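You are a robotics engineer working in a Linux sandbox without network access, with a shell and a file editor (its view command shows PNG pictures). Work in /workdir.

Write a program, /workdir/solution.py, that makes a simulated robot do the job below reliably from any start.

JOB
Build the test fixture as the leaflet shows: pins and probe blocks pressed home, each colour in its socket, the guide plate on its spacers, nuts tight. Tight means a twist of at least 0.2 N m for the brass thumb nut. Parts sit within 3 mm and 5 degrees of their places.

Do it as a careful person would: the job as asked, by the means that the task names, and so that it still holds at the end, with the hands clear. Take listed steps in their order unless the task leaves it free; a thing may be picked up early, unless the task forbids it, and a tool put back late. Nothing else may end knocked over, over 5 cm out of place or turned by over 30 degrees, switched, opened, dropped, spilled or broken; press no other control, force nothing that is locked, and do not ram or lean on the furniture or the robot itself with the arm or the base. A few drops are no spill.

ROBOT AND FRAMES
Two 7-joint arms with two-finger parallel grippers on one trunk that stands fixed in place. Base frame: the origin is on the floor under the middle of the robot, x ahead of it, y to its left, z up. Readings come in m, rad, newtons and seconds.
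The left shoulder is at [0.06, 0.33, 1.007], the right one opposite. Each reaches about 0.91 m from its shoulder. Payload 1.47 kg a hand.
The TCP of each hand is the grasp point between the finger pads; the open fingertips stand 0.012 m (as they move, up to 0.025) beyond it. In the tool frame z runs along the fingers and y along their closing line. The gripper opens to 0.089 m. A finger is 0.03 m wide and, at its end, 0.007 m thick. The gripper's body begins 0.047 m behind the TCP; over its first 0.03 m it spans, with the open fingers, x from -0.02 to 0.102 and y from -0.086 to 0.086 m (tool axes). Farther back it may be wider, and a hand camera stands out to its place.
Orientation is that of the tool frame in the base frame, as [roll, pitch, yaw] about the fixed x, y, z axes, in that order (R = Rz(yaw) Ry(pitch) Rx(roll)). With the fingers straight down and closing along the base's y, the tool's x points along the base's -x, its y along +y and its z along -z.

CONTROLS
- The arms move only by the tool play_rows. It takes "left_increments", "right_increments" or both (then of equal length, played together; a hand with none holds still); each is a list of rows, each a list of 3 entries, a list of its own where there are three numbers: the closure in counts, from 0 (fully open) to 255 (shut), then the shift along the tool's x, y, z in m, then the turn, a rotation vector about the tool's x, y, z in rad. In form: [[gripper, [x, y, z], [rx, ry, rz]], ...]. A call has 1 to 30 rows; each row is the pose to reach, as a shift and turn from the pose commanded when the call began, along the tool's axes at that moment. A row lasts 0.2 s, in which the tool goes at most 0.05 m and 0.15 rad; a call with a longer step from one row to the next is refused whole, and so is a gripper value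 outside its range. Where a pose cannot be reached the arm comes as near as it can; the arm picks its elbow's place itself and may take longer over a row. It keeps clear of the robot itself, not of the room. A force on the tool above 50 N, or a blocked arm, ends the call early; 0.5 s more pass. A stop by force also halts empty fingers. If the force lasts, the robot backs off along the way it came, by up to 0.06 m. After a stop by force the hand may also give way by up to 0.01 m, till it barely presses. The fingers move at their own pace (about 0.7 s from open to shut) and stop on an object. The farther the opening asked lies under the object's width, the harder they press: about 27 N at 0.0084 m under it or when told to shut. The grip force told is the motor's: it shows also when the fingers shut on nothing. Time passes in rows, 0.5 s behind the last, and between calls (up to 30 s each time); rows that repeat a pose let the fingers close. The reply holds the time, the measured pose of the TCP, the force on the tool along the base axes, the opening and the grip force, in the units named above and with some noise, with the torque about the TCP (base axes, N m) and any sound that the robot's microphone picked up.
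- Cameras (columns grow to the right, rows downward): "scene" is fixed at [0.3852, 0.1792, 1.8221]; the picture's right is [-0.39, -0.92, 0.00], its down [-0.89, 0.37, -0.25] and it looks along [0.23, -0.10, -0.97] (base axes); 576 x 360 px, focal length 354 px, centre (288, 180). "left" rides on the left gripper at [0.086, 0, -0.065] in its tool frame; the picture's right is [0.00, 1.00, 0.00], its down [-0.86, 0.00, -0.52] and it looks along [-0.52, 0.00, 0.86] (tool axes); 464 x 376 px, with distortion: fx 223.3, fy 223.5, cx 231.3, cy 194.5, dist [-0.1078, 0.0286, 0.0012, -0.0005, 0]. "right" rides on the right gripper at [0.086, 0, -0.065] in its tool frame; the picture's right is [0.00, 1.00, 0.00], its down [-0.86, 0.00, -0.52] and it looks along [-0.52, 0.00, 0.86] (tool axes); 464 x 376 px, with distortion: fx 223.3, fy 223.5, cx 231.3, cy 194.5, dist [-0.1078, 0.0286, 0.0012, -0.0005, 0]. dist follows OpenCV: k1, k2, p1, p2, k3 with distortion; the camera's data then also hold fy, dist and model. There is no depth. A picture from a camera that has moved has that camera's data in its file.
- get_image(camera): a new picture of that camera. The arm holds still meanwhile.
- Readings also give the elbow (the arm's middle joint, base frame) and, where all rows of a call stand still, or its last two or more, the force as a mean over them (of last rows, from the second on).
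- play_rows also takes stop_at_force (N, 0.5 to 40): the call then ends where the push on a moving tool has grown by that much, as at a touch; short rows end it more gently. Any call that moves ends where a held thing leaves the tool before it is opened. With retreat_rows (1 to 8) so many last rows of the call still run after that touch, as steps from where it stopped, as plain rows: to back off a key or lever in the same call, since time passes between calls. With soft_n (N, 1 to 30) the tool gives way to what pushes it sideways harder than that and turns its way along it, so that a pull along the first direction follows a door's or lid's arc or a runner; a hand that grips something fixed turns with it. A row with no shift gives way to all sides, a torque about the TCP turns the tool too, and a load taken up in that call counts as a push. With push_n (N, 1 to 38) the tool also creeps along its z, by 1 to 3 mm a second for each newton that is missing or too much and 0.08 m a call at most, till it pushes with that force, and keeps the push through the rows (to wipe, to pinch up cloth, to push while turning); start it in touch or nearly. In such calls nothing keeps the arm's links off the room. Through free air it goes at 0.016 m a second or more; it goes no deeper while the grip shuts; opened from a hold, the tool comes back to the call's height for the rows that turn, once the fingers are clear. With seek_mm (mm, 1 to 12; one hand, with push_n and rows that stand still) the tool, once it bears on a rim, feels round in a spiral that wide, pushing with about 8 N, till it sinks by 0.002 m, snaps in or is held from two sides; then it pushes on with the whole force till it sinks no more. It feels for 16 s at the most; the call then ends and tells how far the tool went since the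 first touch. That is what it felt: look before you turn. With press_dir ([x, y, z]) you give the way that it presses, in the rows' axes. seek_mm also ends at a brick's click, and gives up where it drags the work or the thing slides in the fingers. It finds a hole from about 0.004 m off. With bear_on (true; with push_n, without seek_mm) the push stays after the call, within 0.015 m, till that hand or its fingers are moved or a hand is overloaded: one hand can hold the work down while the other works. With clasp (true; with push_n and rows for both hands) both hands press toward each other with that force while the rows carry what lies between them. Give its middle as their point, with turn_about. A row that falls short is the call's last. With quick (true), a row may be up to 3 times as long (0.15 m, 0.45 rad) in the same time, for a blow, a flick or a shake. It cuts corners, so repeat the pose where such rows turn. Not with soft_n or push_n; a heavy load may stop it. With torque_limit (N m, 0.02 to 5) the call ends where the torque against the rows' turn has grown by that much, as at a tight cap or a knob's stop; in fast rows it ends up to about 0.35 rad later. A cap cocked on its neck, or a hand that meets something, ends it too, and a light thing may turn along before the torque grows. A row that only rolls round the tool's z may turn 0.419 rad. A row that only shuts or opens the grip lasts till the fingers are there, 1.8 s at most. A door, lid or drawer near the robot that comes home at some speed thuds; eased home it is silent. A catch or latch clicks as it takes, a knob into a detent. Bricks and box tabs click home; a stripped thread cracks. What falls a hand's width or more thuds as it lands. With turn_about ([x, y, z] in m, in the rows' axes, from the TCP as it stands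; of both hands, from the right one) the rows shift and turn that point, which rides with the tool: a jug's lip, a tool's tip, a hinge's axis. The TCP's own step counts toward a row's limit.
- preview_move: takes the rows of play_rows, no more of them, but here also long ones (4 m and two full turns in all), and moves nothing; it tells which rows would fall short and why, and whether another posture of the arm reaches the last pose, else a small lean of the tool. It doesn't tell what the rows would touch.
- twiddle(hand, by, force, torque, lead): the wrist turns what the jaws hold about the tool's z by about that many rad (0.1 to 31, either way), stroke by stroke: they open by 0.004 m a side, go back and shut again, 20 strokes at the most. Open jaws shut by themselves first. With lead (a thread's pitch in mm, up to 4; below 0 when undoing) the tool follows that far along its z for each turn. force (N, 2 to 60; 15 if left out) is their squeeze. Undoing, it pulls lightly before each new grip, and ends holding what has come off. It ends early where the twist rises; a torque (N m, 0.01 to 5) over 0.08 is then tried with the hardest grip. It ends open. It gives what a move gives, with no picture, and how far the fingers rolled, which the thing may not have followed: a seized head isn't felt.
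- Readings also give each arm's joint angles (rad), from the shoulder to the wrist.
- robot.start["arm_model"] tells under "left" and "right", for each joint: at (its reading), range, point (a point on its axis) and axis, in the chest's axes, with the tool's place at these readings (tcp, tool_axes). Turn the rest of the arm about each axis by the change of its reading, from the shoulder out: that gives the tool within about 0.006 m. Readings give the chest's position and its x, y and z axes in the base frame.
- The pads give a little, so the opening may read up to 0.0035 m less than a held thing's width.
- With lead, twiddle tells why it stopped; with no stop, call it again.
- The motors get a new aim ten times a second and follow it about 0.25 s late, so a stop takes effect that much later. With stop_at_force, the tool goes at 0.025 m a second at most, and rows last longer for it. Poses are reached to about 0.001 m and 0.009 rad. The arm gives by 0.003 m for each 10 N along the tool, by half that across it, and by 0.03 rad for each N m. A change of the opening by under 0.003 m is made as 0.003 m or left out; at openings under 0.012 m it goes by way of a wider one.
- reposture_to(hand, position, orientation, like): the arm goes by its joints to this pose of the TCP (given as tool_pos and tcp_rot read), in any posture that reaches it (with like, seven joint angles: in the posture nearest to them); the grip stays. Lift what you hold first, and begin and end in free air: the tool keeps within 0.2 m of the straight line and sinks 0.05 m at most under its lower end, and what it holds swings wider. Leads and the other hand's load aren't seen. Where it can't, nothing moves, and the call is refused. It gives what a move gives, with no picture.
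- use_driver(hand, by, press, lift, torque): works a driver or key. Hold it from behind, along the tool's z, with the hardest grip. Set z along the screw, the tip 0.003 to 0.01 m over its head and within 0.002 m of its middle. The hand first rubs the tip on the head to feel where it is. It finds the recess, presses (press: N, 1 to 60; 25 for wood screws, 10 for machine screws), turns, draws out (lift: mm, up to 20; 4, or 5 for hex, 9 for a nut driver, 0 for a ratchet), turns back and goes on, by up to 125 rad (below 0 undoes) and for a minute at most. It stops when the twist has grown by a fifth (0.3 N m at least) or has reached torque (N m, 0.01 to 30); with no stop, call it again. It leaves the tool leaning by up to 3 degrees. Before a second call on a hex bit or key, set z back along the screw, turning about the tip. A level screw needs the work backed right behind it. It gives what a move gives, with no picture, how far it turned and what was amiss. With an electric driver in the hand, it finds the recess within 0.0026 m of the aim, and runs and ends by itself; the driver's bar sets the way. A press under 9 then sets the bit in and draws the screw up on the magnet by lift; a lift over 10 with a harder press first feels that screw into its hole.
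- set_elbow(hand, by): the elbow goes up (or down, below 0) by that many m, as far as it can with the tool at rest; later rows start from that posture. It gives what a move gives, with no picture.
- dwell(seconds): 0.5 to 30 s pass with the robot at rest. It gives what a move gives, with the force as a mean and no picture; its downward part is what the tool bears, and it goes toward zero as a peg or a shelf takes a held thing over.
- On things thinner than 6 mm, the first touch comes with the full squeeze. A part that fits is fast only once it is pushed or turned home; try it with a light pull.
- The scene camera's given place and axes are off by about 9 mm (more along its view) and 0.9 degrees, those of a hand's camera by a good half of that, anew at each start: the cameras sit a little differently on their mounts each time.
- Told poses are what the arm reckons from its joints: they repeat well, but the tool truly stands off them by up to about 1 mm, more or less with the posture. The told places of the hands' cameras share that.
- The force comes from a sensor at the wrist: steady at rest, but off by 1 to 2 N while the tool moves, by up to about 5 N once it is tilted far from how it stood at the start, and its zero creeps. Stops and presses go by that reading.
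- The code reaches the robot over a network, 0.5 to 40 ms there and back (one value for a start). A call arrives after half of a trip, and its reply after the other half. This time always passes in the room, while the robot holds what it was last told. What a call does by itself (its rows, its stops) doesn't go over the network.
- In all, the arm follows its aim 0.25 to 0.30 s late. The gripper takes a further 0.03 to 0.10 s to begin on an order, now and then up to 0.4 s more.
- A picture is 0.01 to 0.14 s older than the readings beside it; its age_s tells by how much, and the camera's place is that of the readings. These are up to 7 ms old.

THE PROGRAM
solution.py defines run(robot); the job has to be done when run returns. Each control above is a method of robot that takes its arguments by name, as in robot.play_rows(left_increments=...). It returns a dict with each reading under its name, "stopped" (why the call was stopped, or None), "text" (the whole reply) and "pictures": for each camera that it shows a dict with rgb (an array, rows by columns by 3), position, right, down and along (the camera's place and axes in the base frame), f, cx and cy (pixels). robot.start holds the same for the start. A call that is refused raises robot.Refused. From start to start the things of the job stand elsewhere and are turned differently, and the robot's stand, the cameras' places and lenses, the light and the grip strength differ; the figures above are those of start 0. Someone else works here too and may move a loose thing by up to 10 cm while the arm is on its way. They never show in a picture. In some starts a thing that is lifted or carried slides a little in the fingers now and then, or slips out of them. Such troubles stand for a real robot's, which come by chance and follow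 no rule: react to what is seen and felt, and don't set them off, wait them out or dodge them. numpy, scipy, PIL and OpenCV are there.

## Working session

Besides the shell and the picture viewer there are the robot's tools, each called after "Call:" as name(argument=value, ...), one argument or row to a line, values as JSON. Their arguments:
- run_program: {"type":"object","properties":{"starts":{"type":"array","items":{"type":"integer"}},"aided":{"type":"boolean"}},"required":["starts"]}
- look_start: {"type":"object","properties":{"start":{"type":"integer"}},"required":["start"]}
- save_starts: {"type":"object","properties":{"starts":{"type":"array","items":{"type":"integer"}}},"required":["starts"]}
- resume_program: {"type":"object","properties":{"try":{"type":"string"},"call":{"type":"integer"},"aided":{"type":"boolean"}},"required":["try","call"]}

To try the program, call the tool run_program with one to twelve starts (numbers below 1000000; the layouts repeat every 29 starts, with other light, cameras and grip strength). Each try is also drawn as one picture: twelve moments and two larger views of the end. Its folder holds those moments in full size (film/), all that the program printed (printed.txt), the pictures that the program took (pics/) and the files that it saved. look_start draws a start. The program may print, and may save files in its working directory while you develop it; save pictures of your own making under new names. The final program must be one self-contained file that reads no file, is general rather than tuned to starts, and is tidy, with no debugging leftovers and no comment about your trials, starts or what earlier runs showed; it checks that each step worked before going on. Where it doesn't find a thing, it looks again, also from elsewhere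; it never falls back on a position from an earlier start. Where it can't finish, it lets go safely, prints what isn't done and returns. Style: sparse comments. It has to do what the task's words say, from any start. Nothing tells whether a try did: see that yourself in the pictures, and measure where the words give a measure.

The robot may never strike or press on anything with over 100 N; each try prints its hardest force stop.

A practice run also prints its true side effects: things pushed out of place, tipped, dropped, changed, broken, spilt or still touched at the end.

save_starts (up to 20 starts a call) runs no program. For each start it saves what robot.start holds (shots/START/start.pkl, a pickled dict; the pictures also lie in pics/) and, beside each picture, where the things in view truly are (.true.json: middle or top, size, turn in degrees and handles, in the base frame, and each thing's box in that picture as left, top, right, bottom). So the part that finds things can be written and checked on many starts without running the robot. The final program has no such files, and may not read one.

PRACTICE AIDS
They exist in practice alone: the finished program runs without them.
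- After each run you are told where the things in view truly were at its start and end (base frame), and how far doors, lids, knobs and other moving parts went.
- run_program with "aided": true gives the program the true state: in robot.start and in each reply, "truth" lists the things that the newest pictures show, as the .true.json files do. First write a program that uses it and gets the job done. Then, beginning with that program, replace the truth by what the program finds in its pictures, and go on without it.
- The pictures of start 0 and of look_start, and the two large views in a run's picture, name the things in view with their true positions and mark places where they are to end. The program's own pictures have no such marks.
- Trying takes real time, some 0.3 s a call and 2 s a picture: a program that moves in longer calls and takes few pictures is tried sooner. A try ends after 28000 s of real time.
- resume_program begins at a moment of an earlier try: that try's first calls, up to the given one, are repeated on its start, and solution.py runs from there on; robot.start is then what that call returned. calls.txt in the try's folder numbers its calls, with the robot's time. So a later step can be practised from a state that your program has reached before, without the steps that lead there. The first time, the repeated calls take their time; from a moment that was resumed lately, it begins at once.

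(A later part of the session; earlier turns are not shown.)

```bash
cd /workdir; cat src/f_parts.py src/g_survey.py
```

```text
class Form:
    """A kind of part. Its z axis points up when it is fitted; `order` is its symmetry about that axis.

    `enough` is the share of its edges that a picture must confirm, `tilts` are the angles at which it may rest.
    """

    def __init__(self, prisms, enough, tilts, order=24, shiny=False, reversible=False, marks=(), step=1.5, handle=0):
        self.enough, self.tilts, self.square, self.reversible = enough, tilts, order < 24, reversible
        self.still_there = max(0.2, 0.72 * enough)
        self.shape, self.sketch = Shape(prisms, step, marks), Shape(prisms, step + 1, marks, shiny)
        self.skin, self.hull = self.shape.skin(4 * MM), self.shape.skin(13 * MM)
        self.handle, self.half = self.shape.middle[handle], self.shape.half[handle]
        self.foot, self.head = -self.skin[:, 2].min(), self.skin[:, 2].max()
        self.emphasis = np.array([2 if shiny else 1, 1])
        self.turns = motion(0, np.arange(order)[:, None] * 2 * np.pi / order * UP)


BLOCK = Form([box(0, 0, 9, 9, -8, 8), box(0, 0, 6, 6, -16, -8)]
             + [rod(x, y, 0.9, 8, 23) for x, y in grid((-4.5, 4.5), (-4.5, 4.5))], 0.25, (0, 65, 95), order=4)
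PIN = Form([rod(0, 0, 7, -7, 7), rod(0, 0, 2.9, -16.2, -7), rod(0, 0, 2.1, 7, 28.2)], 0.15, (0, 90), shiny=True)
SPACER = Form([rod(0, 0, 8.7, -16, 16, 4.5)], 0.4, (0, 90), reversible=True)
NUT = Form([rod(0, 0, 12.6, -3, 8, 4), rod(0, 0, 8, -8, -3, 4.2)], 0.38, (0, 47, 90, 180))
PLATE = Form([box(0, 0, 70, 105, 0, 6), rod(0, 92, 8.9, 6, 28), rod(0, -92, 8.9, 6, 28)], 0.4, (0,), order=2,
             step=4, handle=1, marks=[rod(x, y, radius, 6, 6) for x, y, radius in
                                      [(*p, 8.3) for p in SOCKETS] + [(*p, 4.8) for p in STUDS] + [(*p, 3.5) for p in BUSHES]])
COLOURS = 'blue', 'red', 'yellow'
FORMS = {'pin': PIN, 'blue block': BLOCK, 'red block': BLOCK, 'yellow block': BLOCK, 'spacer': SPACER, 'nut': NUT,
         'plate': PLATE, 'unknown': NUT}


class Part:
    """A part is `sure` once seen from close by, `fresh` till a hand moves things again, and `fast` when snapped in."""

    def __init__(self, name, pose, share=0.0, merit=0.0, sure=False):
        self.name, self.pose, self.share, self.merit, self.sure = name, pose, share, merit, sure
        self.form = FORMS[name]
        self.shape = self.form.shape
        self.fresh = self.fast = False

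    @property
    def place(self):
        return self.pose[:3, 3]


def hues(colours):
    red, green, blue = np.moveaxis(colours / (colours.max(-1, keepdims=True) + 10), -1, 0)
    return {'red': red - np.maximum(green, blue), 'green': green - np.maximum(red, blue),
            'blue': blue - np.maximum(red, green), 'yellow': np.minimum(red, green) - blue}


def named(form, pose, views):
    """What a part of this form is called, going by its colour; None where the colour rules it out."""
    inside = carry(pose, grid(*[(-0.55, 0, 0.55)] * 3) * form.half)
    colours = np.concatenate([sample(view.rgb, view.project(inside)) for view in views])
    tones = {name: np.median(tone) for name, tone in hues(colours).items()}
    colour = max(COLOURS, key=tones.get)
    if form is BLOCK:
        return colour + ' block' if tones[colour] > 0.25 else None
    if form is NUT:
        return 'nut' if tones['yellow'] > 0.15 else None
    return None if tones[colour] > 0.3 else 'pin' if form is PIN else 'spacer'


class Evidence:
    """The edges around a spot in a few views, with those of known bodies toned down."""

    def __init__(self, spot, masks, solids):
        self.spot, self.views, self.solids = spot, list(masks), solids
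        self.narrow = [view.soft * (1 - np.float32(0.65) * mask) for view, mask in masks.items()]
        self.wide = [blur(field, 0.35 / np.linalg.norm(view.eye - spot)) for view, field in zip(self.views, self.narrow)]

    def support(self, form, poses, fields):
        """For poses close to the first: how many pixels of edge across and along the form are confirmed, and of how many."""
        found = length = 0.0
        for view, field in zip(self.views, fields):
            lines = view.outline(form.sketch, poses[0], self.solids)
            kinds = np.eye(2)[np.int32(np.abs(lines[:, 0, 2] - lines[:, 1, 2]) > 1e-5)]
            middles, normals, lengths = view.trace(carry(poses, lines.reshape(-1, 3)).reshape(len(poses), -1, 2, 3))
            found, length = found + view.response(field, middles, normals) * lengths @ kinds, length + lengths @ kinds
        return found, length

    def merits(self, form, poses, fields):
        found, length = self.support(form, poses, fields)
        return (found - 0.08 * length) @ form.emphasis

    def rate(self, form, pose):
        """The share of edges confirmed, held down by the weaker of the two kinds, and a merit to compare forms by."""
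        found, length = np.array(self.support(form, pose[None], self.narrow))[:, 0]
        share = (found.sum() / (length.sum() + 10) + ((found + 2) / (length + 10)).min()) / 2
        return share, found.sum() - 0.2 * length.sum()

    def guesses(self, form, terrain):
        """Resting poses near the spot, the most promising first."""
        yaws = np.arange(0, 180 if form.reversible else 360, 20)
        angles = [grid(yaws if tilt % 180 else yaws[:5 if form.square else 1], [tilt], [0]) for tilt in form.tilts]
        places, found = self.spot + np.r_[[0 * UP], level_shifts(18, 3)], []
        for turn in Rotation.from_euler('ZYZ', np.concatenate(angles), degrees=True).as_rotvec():
            poses = terrain.rested(shifted(motion(0, turn), places), form.hull)
            merits = self.merits(form, poses, self.wide)
            found.append((merits.max(), poses[merits.argmax()]))
        return [pose for _, pose in sorted(found, key=lambda f: -f[0])]

    def refine(self, form, pose, spread, terrain=None, axes=np.eye(6)):
        """Tries poses at random around the best so far; with a terrain they rest on it."""
        def tried(trials):
            trials = trials @ axes
            if not form.square:
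                trials[:, 3:] -= np.outer(trials[:, 3:] @ pose[:3, 2], pose[:3, 2])
            poses = nudged(pose, trials)
            return poses if terrain is None else shifted(terrain.rested(poses, form.skin), trials[:, :3] * UP)
        random, mean = np.random.default_rng(0), np.zeros(6)
        for fields in [self.wide] * 3 + [self.narrow] * 4:
            trials = mean + np.r_[[0 * mean], random.standard_normal((100, 6))] * spread
            best = trials[np.argsort(-self.merits(form, tried(trials), fields))[:10]]
            mean, spread = best.mean(0), 0.8 * best.std(0) + 0.2 * spread
        return tried(mean[None])[0]

    def resting(self, form, guess, terrain):
        """The better of a level and a leaning pose near the guess."""
        leant = self.refine(form, guess, spread_of(2.5, 0.7, 13, 8), terrain)
        level = self.refine(form, levelled(form, leant), spread_of(1.5, 0.3, 0, 4), terrain)
        return level if self.rate(form, level)[1] > 0.9 * self.rate(form, leant)[1] else leant

    def identify(self, terrain, hints):
        """The part that explains these edges best, if any does well enough. Hints need not rest on the terrain."""
        parts = [self.part(hint.form, self.refine(hint.form, hint.pose, spread_of(1.5, 2.5, 6, 6)), hint.sure, 0.85)
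                 for hint in hints]
        for form in (BLOCK, NUT, SPACER, PIN):
            if any(named(form, motion(self.spot + shift), self.views) for shift in level_shifts(18, 6)):
                guesses = [guess for guess in self.guesses(form, terrain)[:6] if named(form, guess, self.views)]
                parts += [self.part(form, self.resting(form, guess, terrain)) for guess in guesses[:3]]
        return max(filter(None, parts), key=lambda part: part.merit, default=None)

    def part(self, form, pose, known=False, credit=1.0):
        name, (share, merit) = named(form, pose, self.views), self.rate(form, pose)
        plausible = name and share > (form.still_there if known else form.enough)
        return Part(name, pose, share, credit * merit, known) if plausible else None


def levelled(form, pose):
    """The nearest pose in which the part stands or lies flat."""
    axis = pose[:3, 2]
    if abs(axis[2]) > 0.75:
        return frame(unit(pose[:3, 0] * [1, 1, 0]), UP * np.sign(axis[2]), pose[:3, 3])
    return frame(UP, unit(axis * [1, 1, 0]), pose[:3, 3])


def knottiness(view, mask):
    """How much the edges outside the mask look like small things rather than lines."""
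    field = view.soft * (1 - mask)
    strength = np.linalg.norm(field, axis=-1)
    return blur(strength ** 2, 4) - np.linalg.norm(blur(field * strength[..., None], 4), axis=-1)


def detect(views, points, terrain, bodies, hints=()):
    """Parts at the hints and over the points that the bodies do not account for, and the spots that remain unclear."""
    masks = {view: view.accounted(bodies + [(view.fingers, view.carrier)]) for view in views}
    solids = [(Shape(shape.prisms[:1], 500), pose) for shape, pose in bodies if shape in (FIXTURE, PLATE.shape)]
    points = np.vstack([hint.place for hint in hints] + [points])
    pixels = {view: view.project(points) for view in views}
    weights = {view: view.shows(points, solids, 8) * (0.25 / np.linalg.norm(points - view.eye, axis=1)) ** 4 for view in views}
    knots = {view: sample(knottiness(view, masks[view]), pixels[view]) for view in views}
    parts, untried = [], np.ones(len(points))
    while len(parts) < 70:
        signs = sum(weights[view] * knots[view] for view in views) / (sum(weights.values()) + 0.1)
        signs[:len(hints)] = 9
        index = (signs * untried).argmax()
        if signs[index] * untried[index] < 0.12:
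            break
        spot = points[index]
        near = [view for view in sorted(views, key=lambda v: -weights[v][index])[:3] if weights[view][index]]
        evidence = Evidence(spot, {view: masks[view] for view in near}, solids)
        part = evidence.identify(terrain, hints[index:index + 1]) if near else None
        log(f'      spot {signs[index]:.2f}', ((spot - bodies[0][1][:3, 3]) * 1e3).round(), part and (part.name, round(part.share, 2)))
        untried[np.linalg.norm(points - spot, axis=1) < (8 if part else 18) * MM] = 0
        parts.append(part or Part('unknown', motion(spot)))
        for view in views:
            if part and view.shows(part.place[None], border=-30)[0]:
                masks[view] |= view.accounted([(part.shape, part.pose)])
                knots[view] = sample(knottiness(view, masks[view]), pixels[view])
    return parts
def top_view(view, corner, cells):
    """The picture as it falls on a level grid; cells that it does not cover are black."""
    points = grid(np.arange(cells[0]) * CELL, np.arange(cells[1]) * CELL, [0.0]) + corner
    return (sample(view.rgb, view.project(points)) * view.shows(points)[:, None]).reshape(*cells, 3)


def find_deck(view):
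    """Where a level rectangle of the deck's size and tint stands out most from its surroundings."""
    corner = np.array([0.2, -0.7, DECK_HEIGHT])
    tints = hues(top_view(view, corner, (230, 350)))['yellow'].clip(0, 0.3)
    offsets, best = level_shifts(160, CELL / MM), []
    for yaw in np.arange(-30, 31, 3) * DEG:
        beyond = (np.abs(carry(motion(0, -yaw * UP), offsets)) - FIXTURE.half[0]).max(1).reshape(81, 81)
        rim = (beyond > 0) & (beyond < 20 * MM)
        scores = cv2.filter2D(tints, -1, ((beyond <= 0) / (beyond <= 0).sum() - rim / rim.sum()).astype(np.float32))
        cell = np.unravel_index(scores.argmax(), scores.shape)
        best.append((scores.max(), motion(corner + np.array([*cell, 0]) * CELL, yaw * UP)))
    score, pose = max(best, key=lambda b: b[0])
    return pose if score > 0.04 else None


def turned(pose, degrees):
    return [nudged(pose, np.r_[0, 0, 0, 0, 0, yaw * DEG]) for yaw in degrees]


def locate(shape, guess, view, search, turn=0, step=2.5):
    """Where the view shows a shape that is within so many mm and degrees of the guess."""
    shifts = level_shifts(search, step, np.linspace(-1, 1, 7) * min(search, 15))
    found = slide(shape, turned(guess, np.arange(-turn, turn + 1, 2)), view, shifts)
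    return fit(shape, found, [view], (5, 4, 3, 2), spread_of(3, 5, 1, 2))


def calibrate(views, bodies, mount, spread):
    """The mount of the camera that took the views and the poses of the bodies in them, adjusted together."""
    values = np.zeros((1 + len(bodies)) * 6)
    spread = np.r_[spread_of(6, 8, 0.7, 0.7), np.tile(spread, len(bodies))]
    shapes, poses = zip(*bodies)

    def unpacked(trial):
        return mount @ motion(trial[:3], trial[3:6]), [nudged(pose, by) for pose, by in zip(poses, trial[6:].reshape(-1, 6))]
    for reach, slacks in ((3, (20, 5, 2)), (3, (1,)), (2, (0.7,)), (1, (0.5,)), (1, (0.5,))):
        placed = list(zip(shapes, unpacked(values)[1]))
        seen = [(k, Sighting(view, *body, reach, placed)) for view in views for k, body in enumerate(placed)]
        weights = np.concatenate([s.weights for _, s in seen])

        def misfit(trial):
            camera, moved = unpacked(trial)
            return np.concatenate([s.misfit(moved[k], s.view.carrier @ camera) for k, s in seen]), weights
        for slack in slacks:
            values = adjust(misfit, values, spread, slack)
        for view in views:
            view.mount = unpacked(values)[0]
    return unpacked(values)


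def align(view, pose, seen):
    """Moves the view's camera on its mount so that what it saw in one pose lies in the other."""
    view.mount = inverse(view.carrier) @ pose @ inverse(seen) @ view.pose


def green_patches(view, kit, height):
    """Poses of the large green patches in the view, y along their length, supposing they lie at this height."""
    corner = kit[:3, 3] + [-0.3, -0.6, height * MM]
    green = cv2.morphologyEx(np.uint8(hues(top_view(view, corner, (200, 300)))['green'] > 0.08), cv2.MORPH_CLOSE, np.ones((5, 5)))
    count, labels = cv2.connectedComponents(green)
    poses = []
    for cells in sorted((np.argwhere(labels == k) for k in range(1, count)), key=len, reverse=True):
        if len(cells) > 120:
            middle, sides, turn = cv2.minAreaRect(cells.astype(np.int32))
            poses.append(motion(corner + np.r_[middle, 0] * CELL, (turn + 90 * (sides[0] > sides[1])) * DEG * UP))
    return poses


def fit_rim(guess, views):
    """Moves the plate, however it leans, till its rim lies on that of the largest green patch in each view."""
    rim, depths, values = Shape([box(0, 0, 70, 105, 3, 3)], 8).edges.mean(1), [], np.zeros(6)
    for view in views:
        green = cv2.morphologyEx(np.uint8(hues(view.rgb)['green'] > 0.08), cv2.MORPH_OPEN, np.ones((3, 3)))
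        outlines = cv2.findContours(green, cv2.RETR_EXTERNAL, cv2.CHAIN_APPROX_SIMPLE)[0]
        patch = cv2.drawContours(0 * green, list(map(cv2.convexHull, sorted(outlines, key=cv2.contourArea)[-1:])), -1, 1, -1)
        depths.append((cv2.distanceTransform(patch, cv2.DIST_L2, 3) - cv2.distanceTransform(1 - patch, cv2.DIST_L2, 3)).clip(-99))

    def misfit(trial):
        points = carry(nudged(guess, trial), rim)
        return (np.concatenate([sample(depth, view.project(points)) for view, depth in zip(views, depths)]),
                np.concatenate([view.shows(points, border=6) for view in views]))
    for slack in (30, 30, 20, 20, 10, 10, 5, 5, 3, 3):
        values = adjust(misfit, values, spread_of(60, 60, 25, 25), slack)
    return nudged(guess, values)


def find_plate(views, kit):
    for view in views:
        for patch in green_patches(view, kit, RAIL_TOP + 6):
            guesses = [locate(PLATE.shape, shifted(patch, -6 * MM * UP), view, 15, 4)]
            guesses += [fit_rim(guess, views) for guess in turned(patch, (0, 90))]
            poses = [fit(PLATE.shape, guess, views, (4, 3, 2, 1), spread_of(2, 3, 1.5, 1)) for guess in guesses]
            pose = max(poses, key=lambda pose: agreement(PLATE.shape, pose, views))
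            share, length = agreement(PLATE.shape, pose, views)
            log('   plate', ((pose - kit)[:3, 3] * 1e3).round(1), (twist(pose) / DEG).round(1), round(share, 2), round(length))
            if share > PLATE.enough and length > 400:
                return Part('plate', pose, share)
    return None


def read_leaflet(view, kit):
    """The pose of the leaflet's drawing from above, and the colour that it shows for each socket."""
    dots = np.c_[SOCKETS, np.zeros(9)][:, None] * PANEL_SCALE * MM + level_shifts(1.2, 1.2)
    for patch in green_patches(view, kit, TABLE + PANEL_HEIGHT):
        guesses = turned(motion(patch[:3, 3], -LEAFLET_LEAN * Y), range(-48, 49, 6))
        pose = fit(PANEL, slide(PANEL, guesses, view, level_shifts(16, 2)), [view], (4, 2, 1), spread_of(5, 1, 0.3, 5))
        if view.shows(carry(pose, PANEL.corners[0])).all() and agreement(PANEL, pose, [view])[0] > 0.45:
            tones = hues(sample(view.rgb, view.project(carry(pose, dots))).mean(1))
            names = [max(tones, key=lambda name: tones[name][k]) for k in range(9)]
            if all(names.count(name) == 3 for name in COLOURS):
                return pose, names
    return None


def find_clutter(views, kit, leaflet):
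    """Assumed heights of whatever large things hide the table from all views, and the cells that are clear."""
    corner = kit[:3, 3] + [*Terrain.CORNER, TABLE * MM]
    bare = np.zeros([round(side * MM / CELL) for side in Terrain.SIZE], np.uint8)
    for view in views:
        colours = top_view(view, corner, bare.shape)
        blue = blur((colours[..., 2] - colours[..., 0]) / (colours.max(-1) + 20), 0.8)
        bare |= blue > max(0.6 * np.percentile(blue, 98), 0.15)

    def cells_of(shape, pose):
        outline = np.round((carry(pose, shape.corners.reshape(-1, 3)) - corner)[:, 1::-1] / CELL).astype(np.int32)
        return cv2.dilate(cv2.fillConvexPoly(0 * bare, cv2.convexHull(outline), 1), np.ones((5, 5)))
    bare |= cells_of(TRAY, kit)
    front = np.argmax(np.r_[0, np.maximum.accumulate(np.where(bare[:, 60:-60].mean(1) > 0.3, 0, np.arange(len(bare))))][:100])
    hidden = 1 - bare
    hidden[:front + 2] = 0
    hidden = cv2.morphologyEx(hidden, cv2.MORPH_OPEN, cv2.getStructuringElement(cv2.MORPH_ELLIPSE, (13, 13)))
    clear = 1 - cv2.dilate(hidden, np.ones((9, 9))) | cells_of(TRAY, kit)
    clear[:max(front - 2, 0)] = 0
    if leaflet is not None:
        hidden &= 1 - cv2.dilate(cells_of(LEAFLET, leaflet), np.ones((7, 7)))
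    heights = np.minimum(1.5 * CELL * cv2.distanceTransform(hidden, cv2.DIST_L2, 3), 0.08)
    return cv2.resize(heights, Terrain.SIZE[::-1], interpolation=cv2.INTER_NEAREST), clear
```

```bash
cd /workdir; cat src/h_scene.py
```

```text
class Unfinished(Exception):
    pass


def apart(a, b):
    return np.linalg.norm((a - b)[..., :2], axis=-1)


class Scene:
    """What is known of the bench, and the looks that keep it up to date."""

    def __init__(self, robot):
        self.robot, self.arms = robot, [Arm(robot, 'left'), Arm(robot, 'right')]
        self.fixture = self.tray = motion([0.6, 0, DECK_HEIGHT])
        self.leaflet = self.colours = self.clutter = self.clear = None
        self.loose, self.fitted, self.mishaps, self.caution = [], [], [], 1.0

    def at(self, x, y, z):
        return self.fixture @ motion(np.array([x, y, z]) * MM)

    def bodies(self, without=()):
        large = [(FIXTURE, self.fixture), (TRAY, self.tray)] + [(LEAFLET, self.leaflet)] * (self.leaflet is not None)
        return large + [(part.shape, part.pose) for part in self.loose + self.fitted if part not in without]

    def terrain(self, without=()):
        return Terrain(self.tray, self.bodies(without), self.clutter)

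    def park(self, arm):
        if not arm.parked:
            arm.travel(shifted(leaning(-UP, arm.side * 0.8), arm.shoulder + [0.17, arm.side * 0.17, 0.05]), self.terrain())
            arm.parked = True

    def use(self, arm):
        for other in self.arms:
            if other is not arm:
                self.park(other)

    def look_at(self, arms, target, span, **wishes):
        """Takes a picture of the target with the arm that is placed best, and returns that arm and its view."""
        terrain = self.terrain()
        options = [(*arm.vantage(target, span, terrain, **wishes), arm) for arm in arms]
        cost, pose, arm = min(options, key=lambda option: option[0] + 1.5 * option[2].parked)
        if cost < HOPELESS:
            self.use(arm)
            arm.travel(pose, terrain, None if len(arm.load) else STROKE)
        return arm, arm.look()

    def look_twice(self, target, span):
        arm, first = self.look_at(self.arms, target, span, aside=0.35)
        return [first, self.look_at([arm], target, span, sight=target - first.eye, aside=0.7)[1]]

    def overview(self):
        for arm in sorted(self.arms, key=lambda a: -a.side * a.pose[1, 3]):
            self.park(arm)
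        picture = self.robot.get_image(camera='scene')['pictures']['scene']
        return View(picture, camera_pose(picture), np.eye(4))

    def sweep(self, arm, spun=1):
        places = [(self.tray @ motion(np.array([x, arm.side * y, BOARD]) * MM))[:3, 3] for x, y, _ in SWEEP]
        return [self.look_at([arm], place, 0.26, spin=spun * row[2])[1] for place, row in zip(places, SWEEP)]

    def acquaint(self, arm):
        """Calibrates the arm's camera on the fixture and sweeps its half of the tray; None where they disagree."""
        told, views = arm.mount, []
        for span, aside, spin in ((0.26, 0, -1.7), (0.22, 0.6, -1.7), (0.22, 0.6, 0), (0.22, 0.6, 1.7)):
            search, turn = (20, 0) if views else (55, 6)
            views.append(self.look_at([arm], self.fixture[:3, 3], span, aside=aside, spin=spin)[1])
            align(views[-1], self.fixture, locate(FIXTURE, self.fixture, views[-1], search, turn))
            arm.mount, (self.fixture,) = calibrate(views, [(FIXTURE, self.fixture)], told, spread_of(search - 5, 8, 0, 4))
            self.tray = self.fixture
        log('   acquaint', arm.name, self.fixture[:3, 3], [round(agreement(FIXTURE, self.fixture, [view])[0], 2) for view in views])
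        if min(agreement(FIXTURE, self.fixture, [view])[0] for view in views) < 0.42:
            arm.mount = told
            return None
        views += self.sweep(arm)
        arm.mount, (self.fixture, self.tray) = calibrate(views, self.bodies()[:2], arm.mount, spread_of(3, 3, 0, 1))
        return views

    def find_kit(self, wide):
        """Finds the fixture and the tray, brings both arms into agreement on them and returns all views taken."""
        left, right = self.arms
        for attempt in range(5):
            view = self.look_at([self.arms[attempt % 2]], self.tray[:3, 3], 0.4)[1] if attempt > 1 else wide
            guess = find_deck(view)
            if guess is None:
                continue
            self.fixture = self.tray = guess
            first = self.acquaint(left)
            kit = self.fixture, self.tray
            second = first and self.acquaint(right)
            if second:
                offset = (kit[0] - self.fixture)[:3, 3]
                right.correct(offset)
                for view in second:
                    view.carrier = shifted(view.carrier, offset)
                self.fixture, self.tray = kit
                return first + second
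        raise Unfinished('the fixture was not found')

    def find_leaflet(self, views):
        def looks():
            yield from views[::-1]
            for y in (-80, -220, 60, -20, 200):
                yield self.look_at(self.arms, self.at(200, y, -20)[:3, 3], 0.33, sight=np.array([0.6, 0, -0.8]))[1]
        readings = []
        for reading in filter(None, (read_leaflet(view, self.tray) for view in looks())):
            self.leaflet, self.colours = reading
            if self.colours in readings:
                break
            readings.append(self.colours)
        if not readings:
            raise Unfinished('the leaflet could not be read')

    def survey(self):
        wide = self.overview()
        views = self.find_kit(wide)
        align(wide, self.fixture, locate(FIXTURE, self.fixture, wide, 55, 4))
        calibrate([wide], self.bodies()[:2], wide.mount, spread_of(0, 0, 0, 0))
        self.find_leaflet(views)
        self.clutter, self.clear = find_clutter([wide] + views, self.tray, self.leaflet)
        self.loose = list(filter(None, [find_plate([wide] + views[4:10], self.tray)]))
        self.recognise(views, self.tray[:3, 3], 0.6)

    def recognise(self, views, spot, radius, close=False):
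        """Renews what is known of the small loose parts around the spot, and returns what seems to be right at it."""
        small = [part for part in self.loose if part.form is not PLATE]
        near = [part for part in small if apart(part.place, spot) < radius + 10 * MM and (close or not part.sure)]
        ground = Terrain(self.tray, self.bodies(small))
        points = np.argwhere(self.clear) * CELL + ground.origin
        points = points[(apart(points, spot[:2]) < radius) & (points[:, 0] < self.tray[0, 3] + 0.28)]
        points = np.c_[points, ground.height(points, -20) + 10 * MM]
        points = points[ground.height(points, 8) < self.fixture[2, 3] + 0.065]
        found = detect(views, points, ground, self.bodies(near), [part for part in near if part.sure or close and part.share])
        for part in found:
            clearly = part.share > part.form.enough + self.caution * (0.06 + 0.1 * (self.astray(part) > 0))
            part.sure = part.fresh = close and (part.sure or clearly)
        kept = [part for part in found if part.sure or not close]
        for part in near:
            shown = apart(part.place, spot) < radius - 10 * MM and any(view.shows(part.place[None])[0] for view in views)
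            if shown or any(apart(part.place, other.place) < 15 * MM for other in kept):
                self.loose.remove(part)
        self.loose += kept
        log('   seen', [(p.name, ((p.place - self.fixture[:3, 3]) * 1e3).round().tolist(), round(float(p.share), 2)) for p in kept if p.share])
        return [part for part in found if apart(part.place, spot) < 20 * MM]

    def examine(self, part):
        """Renews what is known of the part and its neighbours from close by; a doubtful one gets a third look."""
        if part.form is PLATE:
            found = find_plate(self.look_twice(part.place, 0.27), self.tray)
            self.loose.remove(part)
            if found:
                found.sure = found.fresh = True
                self.loose.append(found)
            return
        views = self.look_twice(part.place, 0.14)
        self.follow_fixture(views[0], least=4 * MM)
        if any(not other.sure and other.share for other in self.recognise(views, part.place, 45 * MM, close=True)):
            sight = unit(part.place - views[0].eye) + unit(part.place - views[1].eye)
            views.append(self.look_at(self.arms, part.place, 0.14, sight=sight, aside=0.6)[1])
            self.recognise(views, part.place, 45 * MM, close=True)

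    def search_around(self, spot, name):
        """Looks for a part that has fallen or been moved; failing that, it is most likely right at the spot."""
        spot = np.r_[spot[:2], self.terrain().height(spot, -20)]
        if name != 'plate':
            self.recognise(self.look_twice(spot, 0.25), spot, 0.135)
        self.loose.append(Part(name, motion(spot + 7 * MM * UP)))

    def search_again(self, name, spun):
        views = [view for arm in sorted(self.arms, key=lambda a: a.parked) for view in self.sweep(arm, spun)]
        if name == 'plate':
            self.loose += filter(None, [find_plate(views, self.tray)])
            return
        for part in self.loose:
            part.sure = False
        self.recognise(views, self.tray[:3, 3], 0.6)

    def aboard(self, part):
        """Whether the part lies on the fixture."""
        place = carry(inverse(self.fixture), part.place)[0]
        return place[2] > 0 and (np.abs(place) < FIXTURE.half[0] + 10 * MM)[:2].all()

    def astray(self, part):
        """How far the part lies beyond the tray's surroundings."""
        outside = np.abs(carry(inverse(self.tray), part.place)[0] - TRAY.middle[0]) - TRAY.half[0]
        return max(outside[:2].max() - 30 * MM, 0)

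    def promise(self, part, name, goal):
        """How good a lead this is for a part of that name that is wanted at the goal."""
        certainty = min(part.share / part.form.enough, 1.5)
        if part.name != name:
            return 0.3 - 0.2 * certainty - 4 * self.astray(part)
        trouble = sum(apart(part.place, place) < 12 * MM for place in self.mishaps)
        bother = 0.6 * apart(part.place, goal) + 0.35 * min(trouble, 2) + 4 * self.astray(part)
        return 1.1 + part.fresh + self.aboard(part) + certainty / 4 + 0.2 * part.sure - bother

    def find(self, name, goal):
        """A loose part of this name that has just been seen from close by."""
        for spun, least, self.caution in ((-1, 0.04, 1), (1, -0.15, 0.7), (-2, -0.4, 0.4), (None, -0.8, 0.2)):
            for _ in range(16):
                leads = [part for part in self.loose if part.name == name or not part.sure and name != 'plate' != part.name]
                lead = max(leads, key=lambda part: self.promise(part, name, goal), default=None)
                if lead is None or self.promise(lead, name, goal) < least:
                    break
                if lead.fresh:
                    return lead
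                self.examine(lead)
                if lead in self.loose:
                    self.loose.remove(lead)
                if lead.sure and name != 'plate' and not any(part.fresh and part.name == name for part in self.loose):
                    self.search_around(lead.place, 'unknown')
            if spun:
                self.search_again(name, spun)
        raise Unfinished(f'no loose {name} was found')

    def confirm(self, part, view, spread=spread_of(1.5, 0.2, 1, 3)):
        """The part as the view shows it near its supposed pose, or None where it is not there."""
        bodies = self.bodies([part])
        if view.shows(carry(part.pose, part.form.hull), bodies).mean() < 0.25:
            return part
        evidence = Evidence(part.place, {view: 0}, bodies)
        pose = evidence.refine(part.form, part.pose, spread)
        share = evidence.rate(part.form, pose)[0]
        keep('confirm', view, part, bodies)
        log('   confirm', part.name, ((pose - part.pose)[:3, 3] * 1e3).round(1), (twist(pose @ inverse(part.pose)) / DEG).round(1), round(share, 2))
        return Part(part.name, pose, share) if share > part.form.still_there else None

    def follow_fixture(self, view, held=(), least=0.0):
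        """Moves the fixture, which stands loose, and all on it to where the view shows it, and returns the change.

        A shift of less than `least` is ignored.
        """
        bodies = [*self.bodies(), *held]
        seen = fit(FIXTURE, self.fixture, [view], (6, 4, 2, 1), spread_of(2, 0.4, 0, 0.7), bodies)
        share, length = agreement(FIXTURE, seen, [view], bodies)
        log('   fixture', ((seen - self.fixture)[:3, 3] * 1e3).round(1), (twist(seen) / DEG).round(2), round(share, 2), round(length))
        if length > 800 and share < 0.3:
            view = self.look_at([arm for arm in self.arms if not arm.parked], self.fixture[:3, 3], 0.28, aside=0.3)[1]
            seen = locate(FIXTURE, self.fixture, view, 110, 24, 5)
            share, length = agreement(FIXTURE, seen, [view], self.bodies()[2:])
            log('   fixture anew', ((seen - self.fixture)[:3, 3] * 1e3).round(1), (twist(seen) / DEG).round(2), round(share, 2), round(length))
        if length < 800 or share < 0.3 or apart(seen[:3, 3], self.fixture[:3, 3]) < least:
            return np.eye(4)
        seen = frame(heading(bearing(seen[:3, 0])), UP, np.r_[seen[:2, 3], self.fixture[2, 3]])
        change = seen @ inverse(self.fixture)
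        for part in self.fitted + list(filter(self.aboard, self.loose)):
            part.pose = change @ part.pose
        self.fixture = seen
        return change
```

```bash
cd /workdir; cat src/i_plan.py
```

```text
# For each form in its seat: its height over the deck and how far it sinks in (mm), the push (N), the tool's lean (degrees).
SEATS = {PIN: (18, 9, 4, 92), BLOCK: (16, 8, 20, 26), SPACER: (16, STUD_TOP, 5, 46), PLATE: (32, 20, 8, 16), NUT: (53, 7, 5, 92)}
# For the push fits: the opening that sets the fingertips on the shoulder, and its height over the deck when home (mm).
SHOULDERS = {PIN: (4.2, 25), BLOCK: (13, 24)}
SHANK = 4.2 * MM


def about(axis, degrees):
    return motion(0, np.multiply.outer(degrees, axis) * DEG)


def hold_at(width, pitch, across, deep):
    """The tool closing along y, pitched from straight down, with its tip so many mm past the origin."""
    return about(Y, pitch) @ frame(X, -UP) @ motion(np.multiply.outer(across * MM, X) + np.multiply.outer(deep * MM - fingertip(width), UP))


def shank_holds(pitch, past):
    """Holds on a pin's shank with the fingers' corner just over its shoulder, on which it bears if the pin slips."""
    holds = hold_at(SHANK, -pitch, 15 + 0 * pitch, 0 * pitch)
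    return shifted(holds, np.multiply.outer(-past * np.cos(2 * pitch * DEG), X) * MM + 9.5 * MM * UP)


@cache
def holds_of(form, by):
    """Poses of the tool in the part's frame that grip it by its sides, ends or shank, their costs and the width gripped."""
    if by == 'shank':
        pitch, past = grid((0, 15, 30, 45, 60, 70, 75, 80, 83, 86, 90), np.arange(0.5, 5, 1)).T
        costs = 0.3 * (3.5 - past).clip(0) + 0.6 * (3 - past - 0.16 * (90 - pitch)).clip(0) ** 2
        return (form.turns[:, None] @ shank_holds(pitch, past)).reshape(-1, 4, 4), np.tile(costs, len(form.turns)), SHANK
    if by == 'ends':
        stations, width = motion((form.head - form.foot) / 2 * UP, np.pi / 2 * X)[None], form.head + form.foot
        contact, least, gain = level_shifts(1, 1)[:, [0, 2, 1]], 0.99, 1
    else:
        stations, width = form.turns @ motion(form.handle), 2 * form.half[1]
        contact = grid(np.linspace(-0.95, 0.95, 12) if form is BLOCK else [0], [0], np.linspace(-0.95, 0.95, 20)) * form.half
        least, gain = 0.15 if form is BLOCK else 0.45, max(form.half[2] / (11 * MM), 1)
    pitch, across, deep = grid(np.r_[-180:180:10, -15, -5, 5, 15], np.arange(-12, 13, 4), np.r_[-5:8:1.5, 9, 12]).T
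    holds, tip = hold_at(width, pitch, across, deep), fingertip(width)
    pads = carry(inverse(holds), contact)
    cover = gain * ((np.abs(pads[..., 0]) < 13.5 * MM) & (pads[..., 2] < tip - 1.4 * MM)).mean(1)
    costs = 4 * (1 - cover).clip(0) ** 2 + 0.5 * (across / 12) ** 2 + 0.1 * (5 - deep).clip(0) * (gain == 1)
    good = cover > least
    if form is PLATE:
        good &= carry(holds, grid((-15 * MM, 15 * MM), [0], [tip]))[..., 2].min(1) > 1.5 * MM - form.half[2]
    if form is PLATE or by == 'ends':
        stations = np.concatenate([stations, stations @ about(UP, 180)])
    return (stations[:, None] @ holds[good]).reshape(-1, 4, 4), np.tile(costs[good], len(stations)), width


def crowding(terrain, tools, opening):
    """0 where the hand has ample room, growing as it has less, and HOPELESS where it has too little."""
    fingers, body = hand_skin(opening, 4)
    costs = np.zeros(len(tools))
    for points, margin, least, ample, weight in ((fingers[::11], 2, 1.2, 2, 0), (body[::11], 6, 5, 6, 0), (body, 6, 5, 15, 1),
                                                 (fingers, 2, 1.2, 2.5, 0.3), (fingers[::2], 4, -99, 0, 0.6)):
        for some in np.array_split(np.flatnonzero(costs < HOPELESS), len(tools) // 400 + 1):
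            gap = terrain.gap(tools[some], points, margin) / MM
            costs[some] += HOPELESS * (gap < least) + weight * ((ample - gap) / min(ample - least, 10)).clip(0, 1)
    return costs


def way_back(tools):
    """The direction between the pads that is nearest to upright."""
    return unit(UP - tools[..., :3, 1] * tools[..., 2:3, 1])


class Berth:
    """Poses in which a part can be put down, and what each costs until the part is home."""

    def __init__(self, poses, sink=0, force=0, lean=92, home=False):
        self.poses, self.costs = poses, np.zeros(len(poses))
        self.sink, self.force, self.lean, self.home = sink * MM, force, lean * DEG, home

    def floors(self, holds):
        """The costs of putting the part down with each hold in each pose, the arm and its room aside."""
        lean = np.arccos(np.clip(-holds[:, :3, 2] @ self.poses[:, 2, :3].T, -1, 1))
        return self.costs + HOPELESS * (lean > self.lean) + self.home * (lean / self.lean) ** 2

    def efforts(self, arm, holds):
        costs = self.floors(holds)
        hold, pose = np.nonzero(costs < HOPELESS)
        costs[hold, pose] += arm.strain(self.poses[pose] @ holds[hold])
        return costs


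class Plan:
    """The cheapest next move that brings a part nearer to its seat: onto it, upright onto the deck, or onto the tray.

    Without a seat, the part is only set aside on the tray.
    """

    def __init__(self, scene, part, seat, failures=0):
        self.scene, self.part, self.form, self.seat, self.terrain = scene, part, part.form, seat, scene.terrain([part])
        self.whim, self.mood = min(0.7 * failures, 4), np.random.default_rng(failures).normal(size=12) * np.tile([2, 2, 4, 60], 3)
        self.turns = np.concatenate([self.form.turns @ about(X, flip) for flip in (0, 180)[:1 + self.form.reversible]])
        height, *fitting = SEATS[self.form]
        self.berths = [Berth(scene.at(*seat, height) @ self.turns, *fitting, home=True) if seat else self.spots()]
        self.later = [(3, Plan.sites), (7, Plan.spots)][self.form is PIN:] if seat and self.form is not PLATE else []
        self.cost = HOPELESS / 2
        self.arm = self.hold = self.width = self.opening = self.berth = self.target = self.rake = None
        self.skew = np.eye(4)

    def sites(self):
        sites = [self.scene.at(*site, self.form.foot / MM) for site in SITES]
        turns = about(UP, np.arange(0, 360, 15)) if self.form is BLOCK else self.turns
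        free = [site @ turns for site in sites if self.terrain.gap(site, self.form.hull, 6) > -MM]
        return Berth(np.reshape(free, (-1, 4, 4)))

    def spots(self):
        now = shifted(self.part.pose, -self.part.place)
        rests = [min(levelled(self.form, now) @ self.form.turns, key=lambda pose: distance(pose, now))]
        if self.form in (PIN, NUT) and abs(rests[0][2, 2]) > 0.5:
            rests = list(frame(UP, X) @ self.form.turns[::6])
        rests = np.array(rests + [np.eye(4)] * (self.form is NUT))
        over = 11 * MM * (self.form is NUT and now[2, 2] < -0.5)  # fingers that turn a nut over stand out below it
        rests = shifted(rests, (over - carry(rests, self.form.skin)[..., 2].min(1))[:, None] * UP)
        spots = carry(self.scene.tray, grid(np.arange(-140, 115, 20), np.arange(-335, 340, 20), [BOARD]) * MM)
        spots = spots[(self.terrain.height(spots, 22) < spots[:, 2] + MM) & (apart(spots, self.part.place) > 40 * MM)]
        costs = sum(self.terrain.height(spots, margin) > spots[:, 2] + above * MM for margin, above in ((30, 1), (45, 1), (60, 40)))
        costs = costs + 3 * apart(spots, self.scene.at(-100, 0, 0)[:3, 3])
        chosen = []
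        for k in np.argsort(costs):
            if len(chosen) < 24 // len(rests) and (apart(spots[k], spots[chosen]) > 35 * MM).all():
                chosen.append(k)
        spot, yaw, rest = grid(chosen, np.arange(0, 360, 20), range(len(rests))).astype(int).T
        poses = shifted(about(UP, yaw) @ rests[rest], spots[spot])
        free = self.terrain.gap(poses, self.form.hull, 6) > -MM
        berth = Berth(poses[free], lean=55)
        berth.costs += (costs[spot] + 2 * (rest < len(rests) - 1) * (self.form is NUT))[free]
        return berth

    def onward(self, poses):
        """For each resting pose, the cost of the easiest move on to one of the berths known so far."""
        if self.form is PIN:
            width, usual = SHANK, shank_holds(np.array([80, 86, 90]), np.array([0.5, 2.5, 3.5]))
        else:
            usual = [(pitch, across, 4) for pitch in (0, 10, -10, 20, -20) for across in (-8, 0, 8)] + [(-80, 4, 4), (-90, 12, 4)]
            width = 2 * self.form.half[1]
            usual = hold_at(width, *np.transpose(usual))
        holds = (self.form.turns[:, None] @ usual).reshape(-1, 4, 4)
        tools = poses @ holds[:, None]
        level = (tools[..., 2, 2] < -0.93) & (np.abs(tools[..., 2, 1]) < 0.13)
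        room, costs = crowding(self.terrain, tools[level], width + 12 * MM), []
        used = level.any(1)
        for arm, berth in product(self.scene.arms, self.berths):
            taking = np.full(level.shape, float(HOPELESS))
            taking[level] = room + arm.strain(tools[level])
            putting = berth.efforts(arm, holds[used])
            putting[putting < 12] += self.room((berth.poses @ holds[used, None])[putting < 12], width)
            costs.append((taking[used] + putting.min(1, initial=HOPELESS)[:, None]).min(0, initial=HOPELESS))
        return 3 + np.min(costs, 0)

    def room(self, tools, width):
        """The crowding of the hand as it puts the part down and lets go."""
        return 0.7 * sum(crowding(self.terrain, tools, width + more * MM) for more in (0, 8))

    def each_berth(self, floor):
        """The berths that could still beat the best move so far; the dearer ones are worked out when needed."""
        yield from self.berths
        while self.later and self.later[0][0] + floor < self.cost:
            berth = self.later.pop(0)[1](self)
            if len(berth.poses):
                berth.costs += self.onward(berth.poses).clip(max=25)
                self.berths.append(berth)
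                yield berth

    def consider(self, takings, holds, width, openings, failures=()):
        """Pairs the holds, at their costs for each arm, with the poses of all berths and keeps the best pair."""
        for berth in self.each_berth(min(taking.min() for taking in takings.values())):
            if berth.home and self.form is PIN and width > SHANK:
                continue
            count, floors = len(berth.poses), berth.floors(holds).min(1, initial=HOPELESS)
            doubt = sum(2.5 * (distance(berth.poses, failed) < 0.5) + 2 * (apart(berth.poses[:, :3, 3], failed[:3, 3]) < 10 * MM)
                        for failed in failures)
            for arm, taking in takings.items():
                usable = np.argsort(taking + floors)[:min((taking + floors < self.cost).sum(), 120000 // (count + 1))]
                cameras = (self.part.pose @ holds[usable, None])[..., :3, 0], (berth.poses @ holds[usable, None])[..., :3, 0]
                totals = (taking[usable, None] + berth.efforts(arm, holds[usable]) + doubt + 0.15 * angle(*cameras)).ravel()

                def surcharge(some):
                    return self.room(berth.poses[some % count] @ holds[usable[some // count]], width)
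                cost, best = cheapest(np.where(totals < self.cost, totals, HOPELESS), surcharge)
                if cost < self.cost:
                    self.cost, self.arm, self.berth, self.target = cost, arm, berth, berth.poses[best % count]
                    self.hold, self.opening, self.width = holds[usable[best // count]], openings[usable[best // count]], width

    def pickings(self, by='sides', skew=np.eye(4)):
        """What the holds that there is room for cost each arm, the holds, the width and the openings to come with.

        With a skew, the part is left to turn by that much as the fingers close on it.
        """
        holds, costs, width = holds_of(self.form, by)
        tools = self.part.pose @ skew @ holds
        slope, steepest = np.abs(tools[:, 2, 1]), 0.8 if self.form is PLATE else 0.6
        costs = costs + 6 * slope ** 2 + HOPELESS * ((tools[:, 2, 2] > -0.55) | (slope > steepest))
        costs[costs < HOPELESS] += crowding(self.terrain, tools[costs < HOPELESS], width) / 2
        holds, tools, costs = (each[costs < HOPELESS / 2] for each in (holds, tools, costs))
        terrain, spare = (self.terrain, [12, 6]) if distance(skew, np.eye(4)) < 0.1 else (self.scene.terrain(), [24, 15])
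        openings = width + np.array(spare) * MM
        room = np.array([crowding(terrain, tools, opening) for opening in openings]) + [[0], [0.8]]
        askew = np.abs(tools[:, 2, 1]) > 0.1
        room[:, askew] += crowding(self.terrain, shifted(tools[askew], 15 * MM * way_back(tools[askew])), openings[1]) / 2
        return self.takings(tools, costs + room.min(0)), holds, width, openings[room.argmin(0)]

    def takings(self, tools, costs):
        """What the poses cost each arm. After failures a whim is added, so that something else is tried."""
        costs = costs + self.whim * (1 + np.sin(tools[:, :3].reshape(-1, 12) @ self.mood))
        return {arm: costs + 0.7 * arm.parked + arm.strain(tools) for arm in self.scene.arms}

    def consider_rakes(self):
        """A sweep of the shut fingertips against the top of a part that is hemmed in, to push it into the open."""
        part, terrain, skin = self.part, self.terrain, carry(self.part.pose, self.form.skin)
        level = skin[:, 2].max() - 3 * MM
        crest = skin[skin[:, 2] > level]
        way, length = grid(np.arange(0, 360, 15) * DEG, np.array([14, 25, 38]) * MM).T
        ways, shifts = heading(way), heading(way) * length[:, None]
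        gaps = np.array([terrain.gap(shifted(part.pose, share * shifts), self.form.skin, 1) for share in np.linspace(0, 1, 7)])
        ends = terrain.rested(shifted(part.pose, shifts), self.form.skin)
        afar = np.min([apart(ends[:, :3, 3], arm.shoulder + 0.7 * X) for arm in self.scene.arms], 0)
        gains = np.minimum(self.onward(ends) + 40 * length, 20 + 80 * (afar - afar.min())) + 1500 * (gaps[0] - gaps.min(0) - MM).clip(0)
        gains += sum(terrain.height(ends[:, :3, 3], margin) > level - 6 * MM for margin in (15, 22))
        gains += 30 * (ends[:, 0, 3] < min(part.place[0], self.scene.tray[0, 3] - 150 * MM))
        yaw, pitch = grid(np.arange(0, 360, 15), np.arange(-45, 46, 15)).T
        tools = about(UP, yaw) @ hold_at(0, pitch, 0 * yaw, 0 * yaw)
        tips = carry(tools, grid((-15 * MM, 15 * MM), (-6.6 * MM, 6.6 * MM), [fingertip(0)]))
        lowest = tips[..., 2:] < tips[..., 2:].min(1, keepdims=True) + MM
        middles = (tips * lowest).sum(1) / lowest.sum(1)
        back = ((tips - middles[:, None]) * lowest @ ways.T).max(1) - ((crest - crest.mean(0)) @ ways.T).min(0) + 5 * MM
        places = np.r_[crest.mean(0)[:2], level] - middles[:, None] - back[..., None] * ways
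        starts = shifted(tools[:, None], places).reshape(-1, 4, 4)
        sweeps, whole_scene = np.tile(shifts + 5 * MM * ways, (len(tools), 1)), self.scene.terrain()

        def surcharge(some):
            room = [crowding(terrain, shifted(starts[some], share * sweeps[some]), 0) for share in (0.35, 0.7, 1)]
            return np.max(room, 0) + crowding(whole_scene, starts[some], 0)
        for arm, taking in self.takings(starts, (10 + gains + np.abs(pitch[:, None]) / 30).ravel()).items():
            taking += arm.strain(shifted(starts, sweeps))
            cost, best = cheapest(np.where(taking < self.cost, taking, HOPELESS), surcharge)
            if cost < self.cost:
                self.cost, self.arm, self.opening, self.rake = cost, arm, 0.0, sweeps[best]
                self.hold, self.skew = inverse(part.pose) @ starts[best], np.eye(4)

    def choose(self):
        up, grips = self.part.pose[2, :3], ['shank'] * (self.form is PIN) + ['sides']
        turns = (0, 0), (4, 15), (4, -15), (6, 30), (6, -30)
        off_tray = self.part.place[2] < self.terrain.board + 3 * MM  # a pin that escapes there may roll off the table
        ways = [(extra + 6 * (by == 'shank' and off_tray), by, about(up, turn)) for extra, turn in turns for by in grips]
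        if self.form is BLOCK and abs(up[2]) < 0.5:
            ways += [(7, 'sides', shifted(about(UP, roll), 2.5 * MM * up)) for roll in (20, -20)]
        ways = ways[:1] if self.form is PLATE else ways + [(9 if self.form is BLOCK else 5, 'ends', np.eye(4))]
        for extra, by, skew in ways:
            best, room = self.cost, self.terrain.gap(self.part.pose @ skew, self.form.skin, 0) > -3 * MM
            if extra + 3 < self.cost and (room or distance(skew, np.eye(4)) < 0.1):
                takings, *rest = self.pickings(by, skew)
                if len(rest[0]):
                    self.consider({arm: taking + extra for arm, taking in takings.items()}, *rest)
                self.skew = skew if self.cost < best else self.skew
        if self.cost > 20 and self.form is not PLATE:
            list(self.each_berth(0))
            self.consider_rakes()
        return self
```

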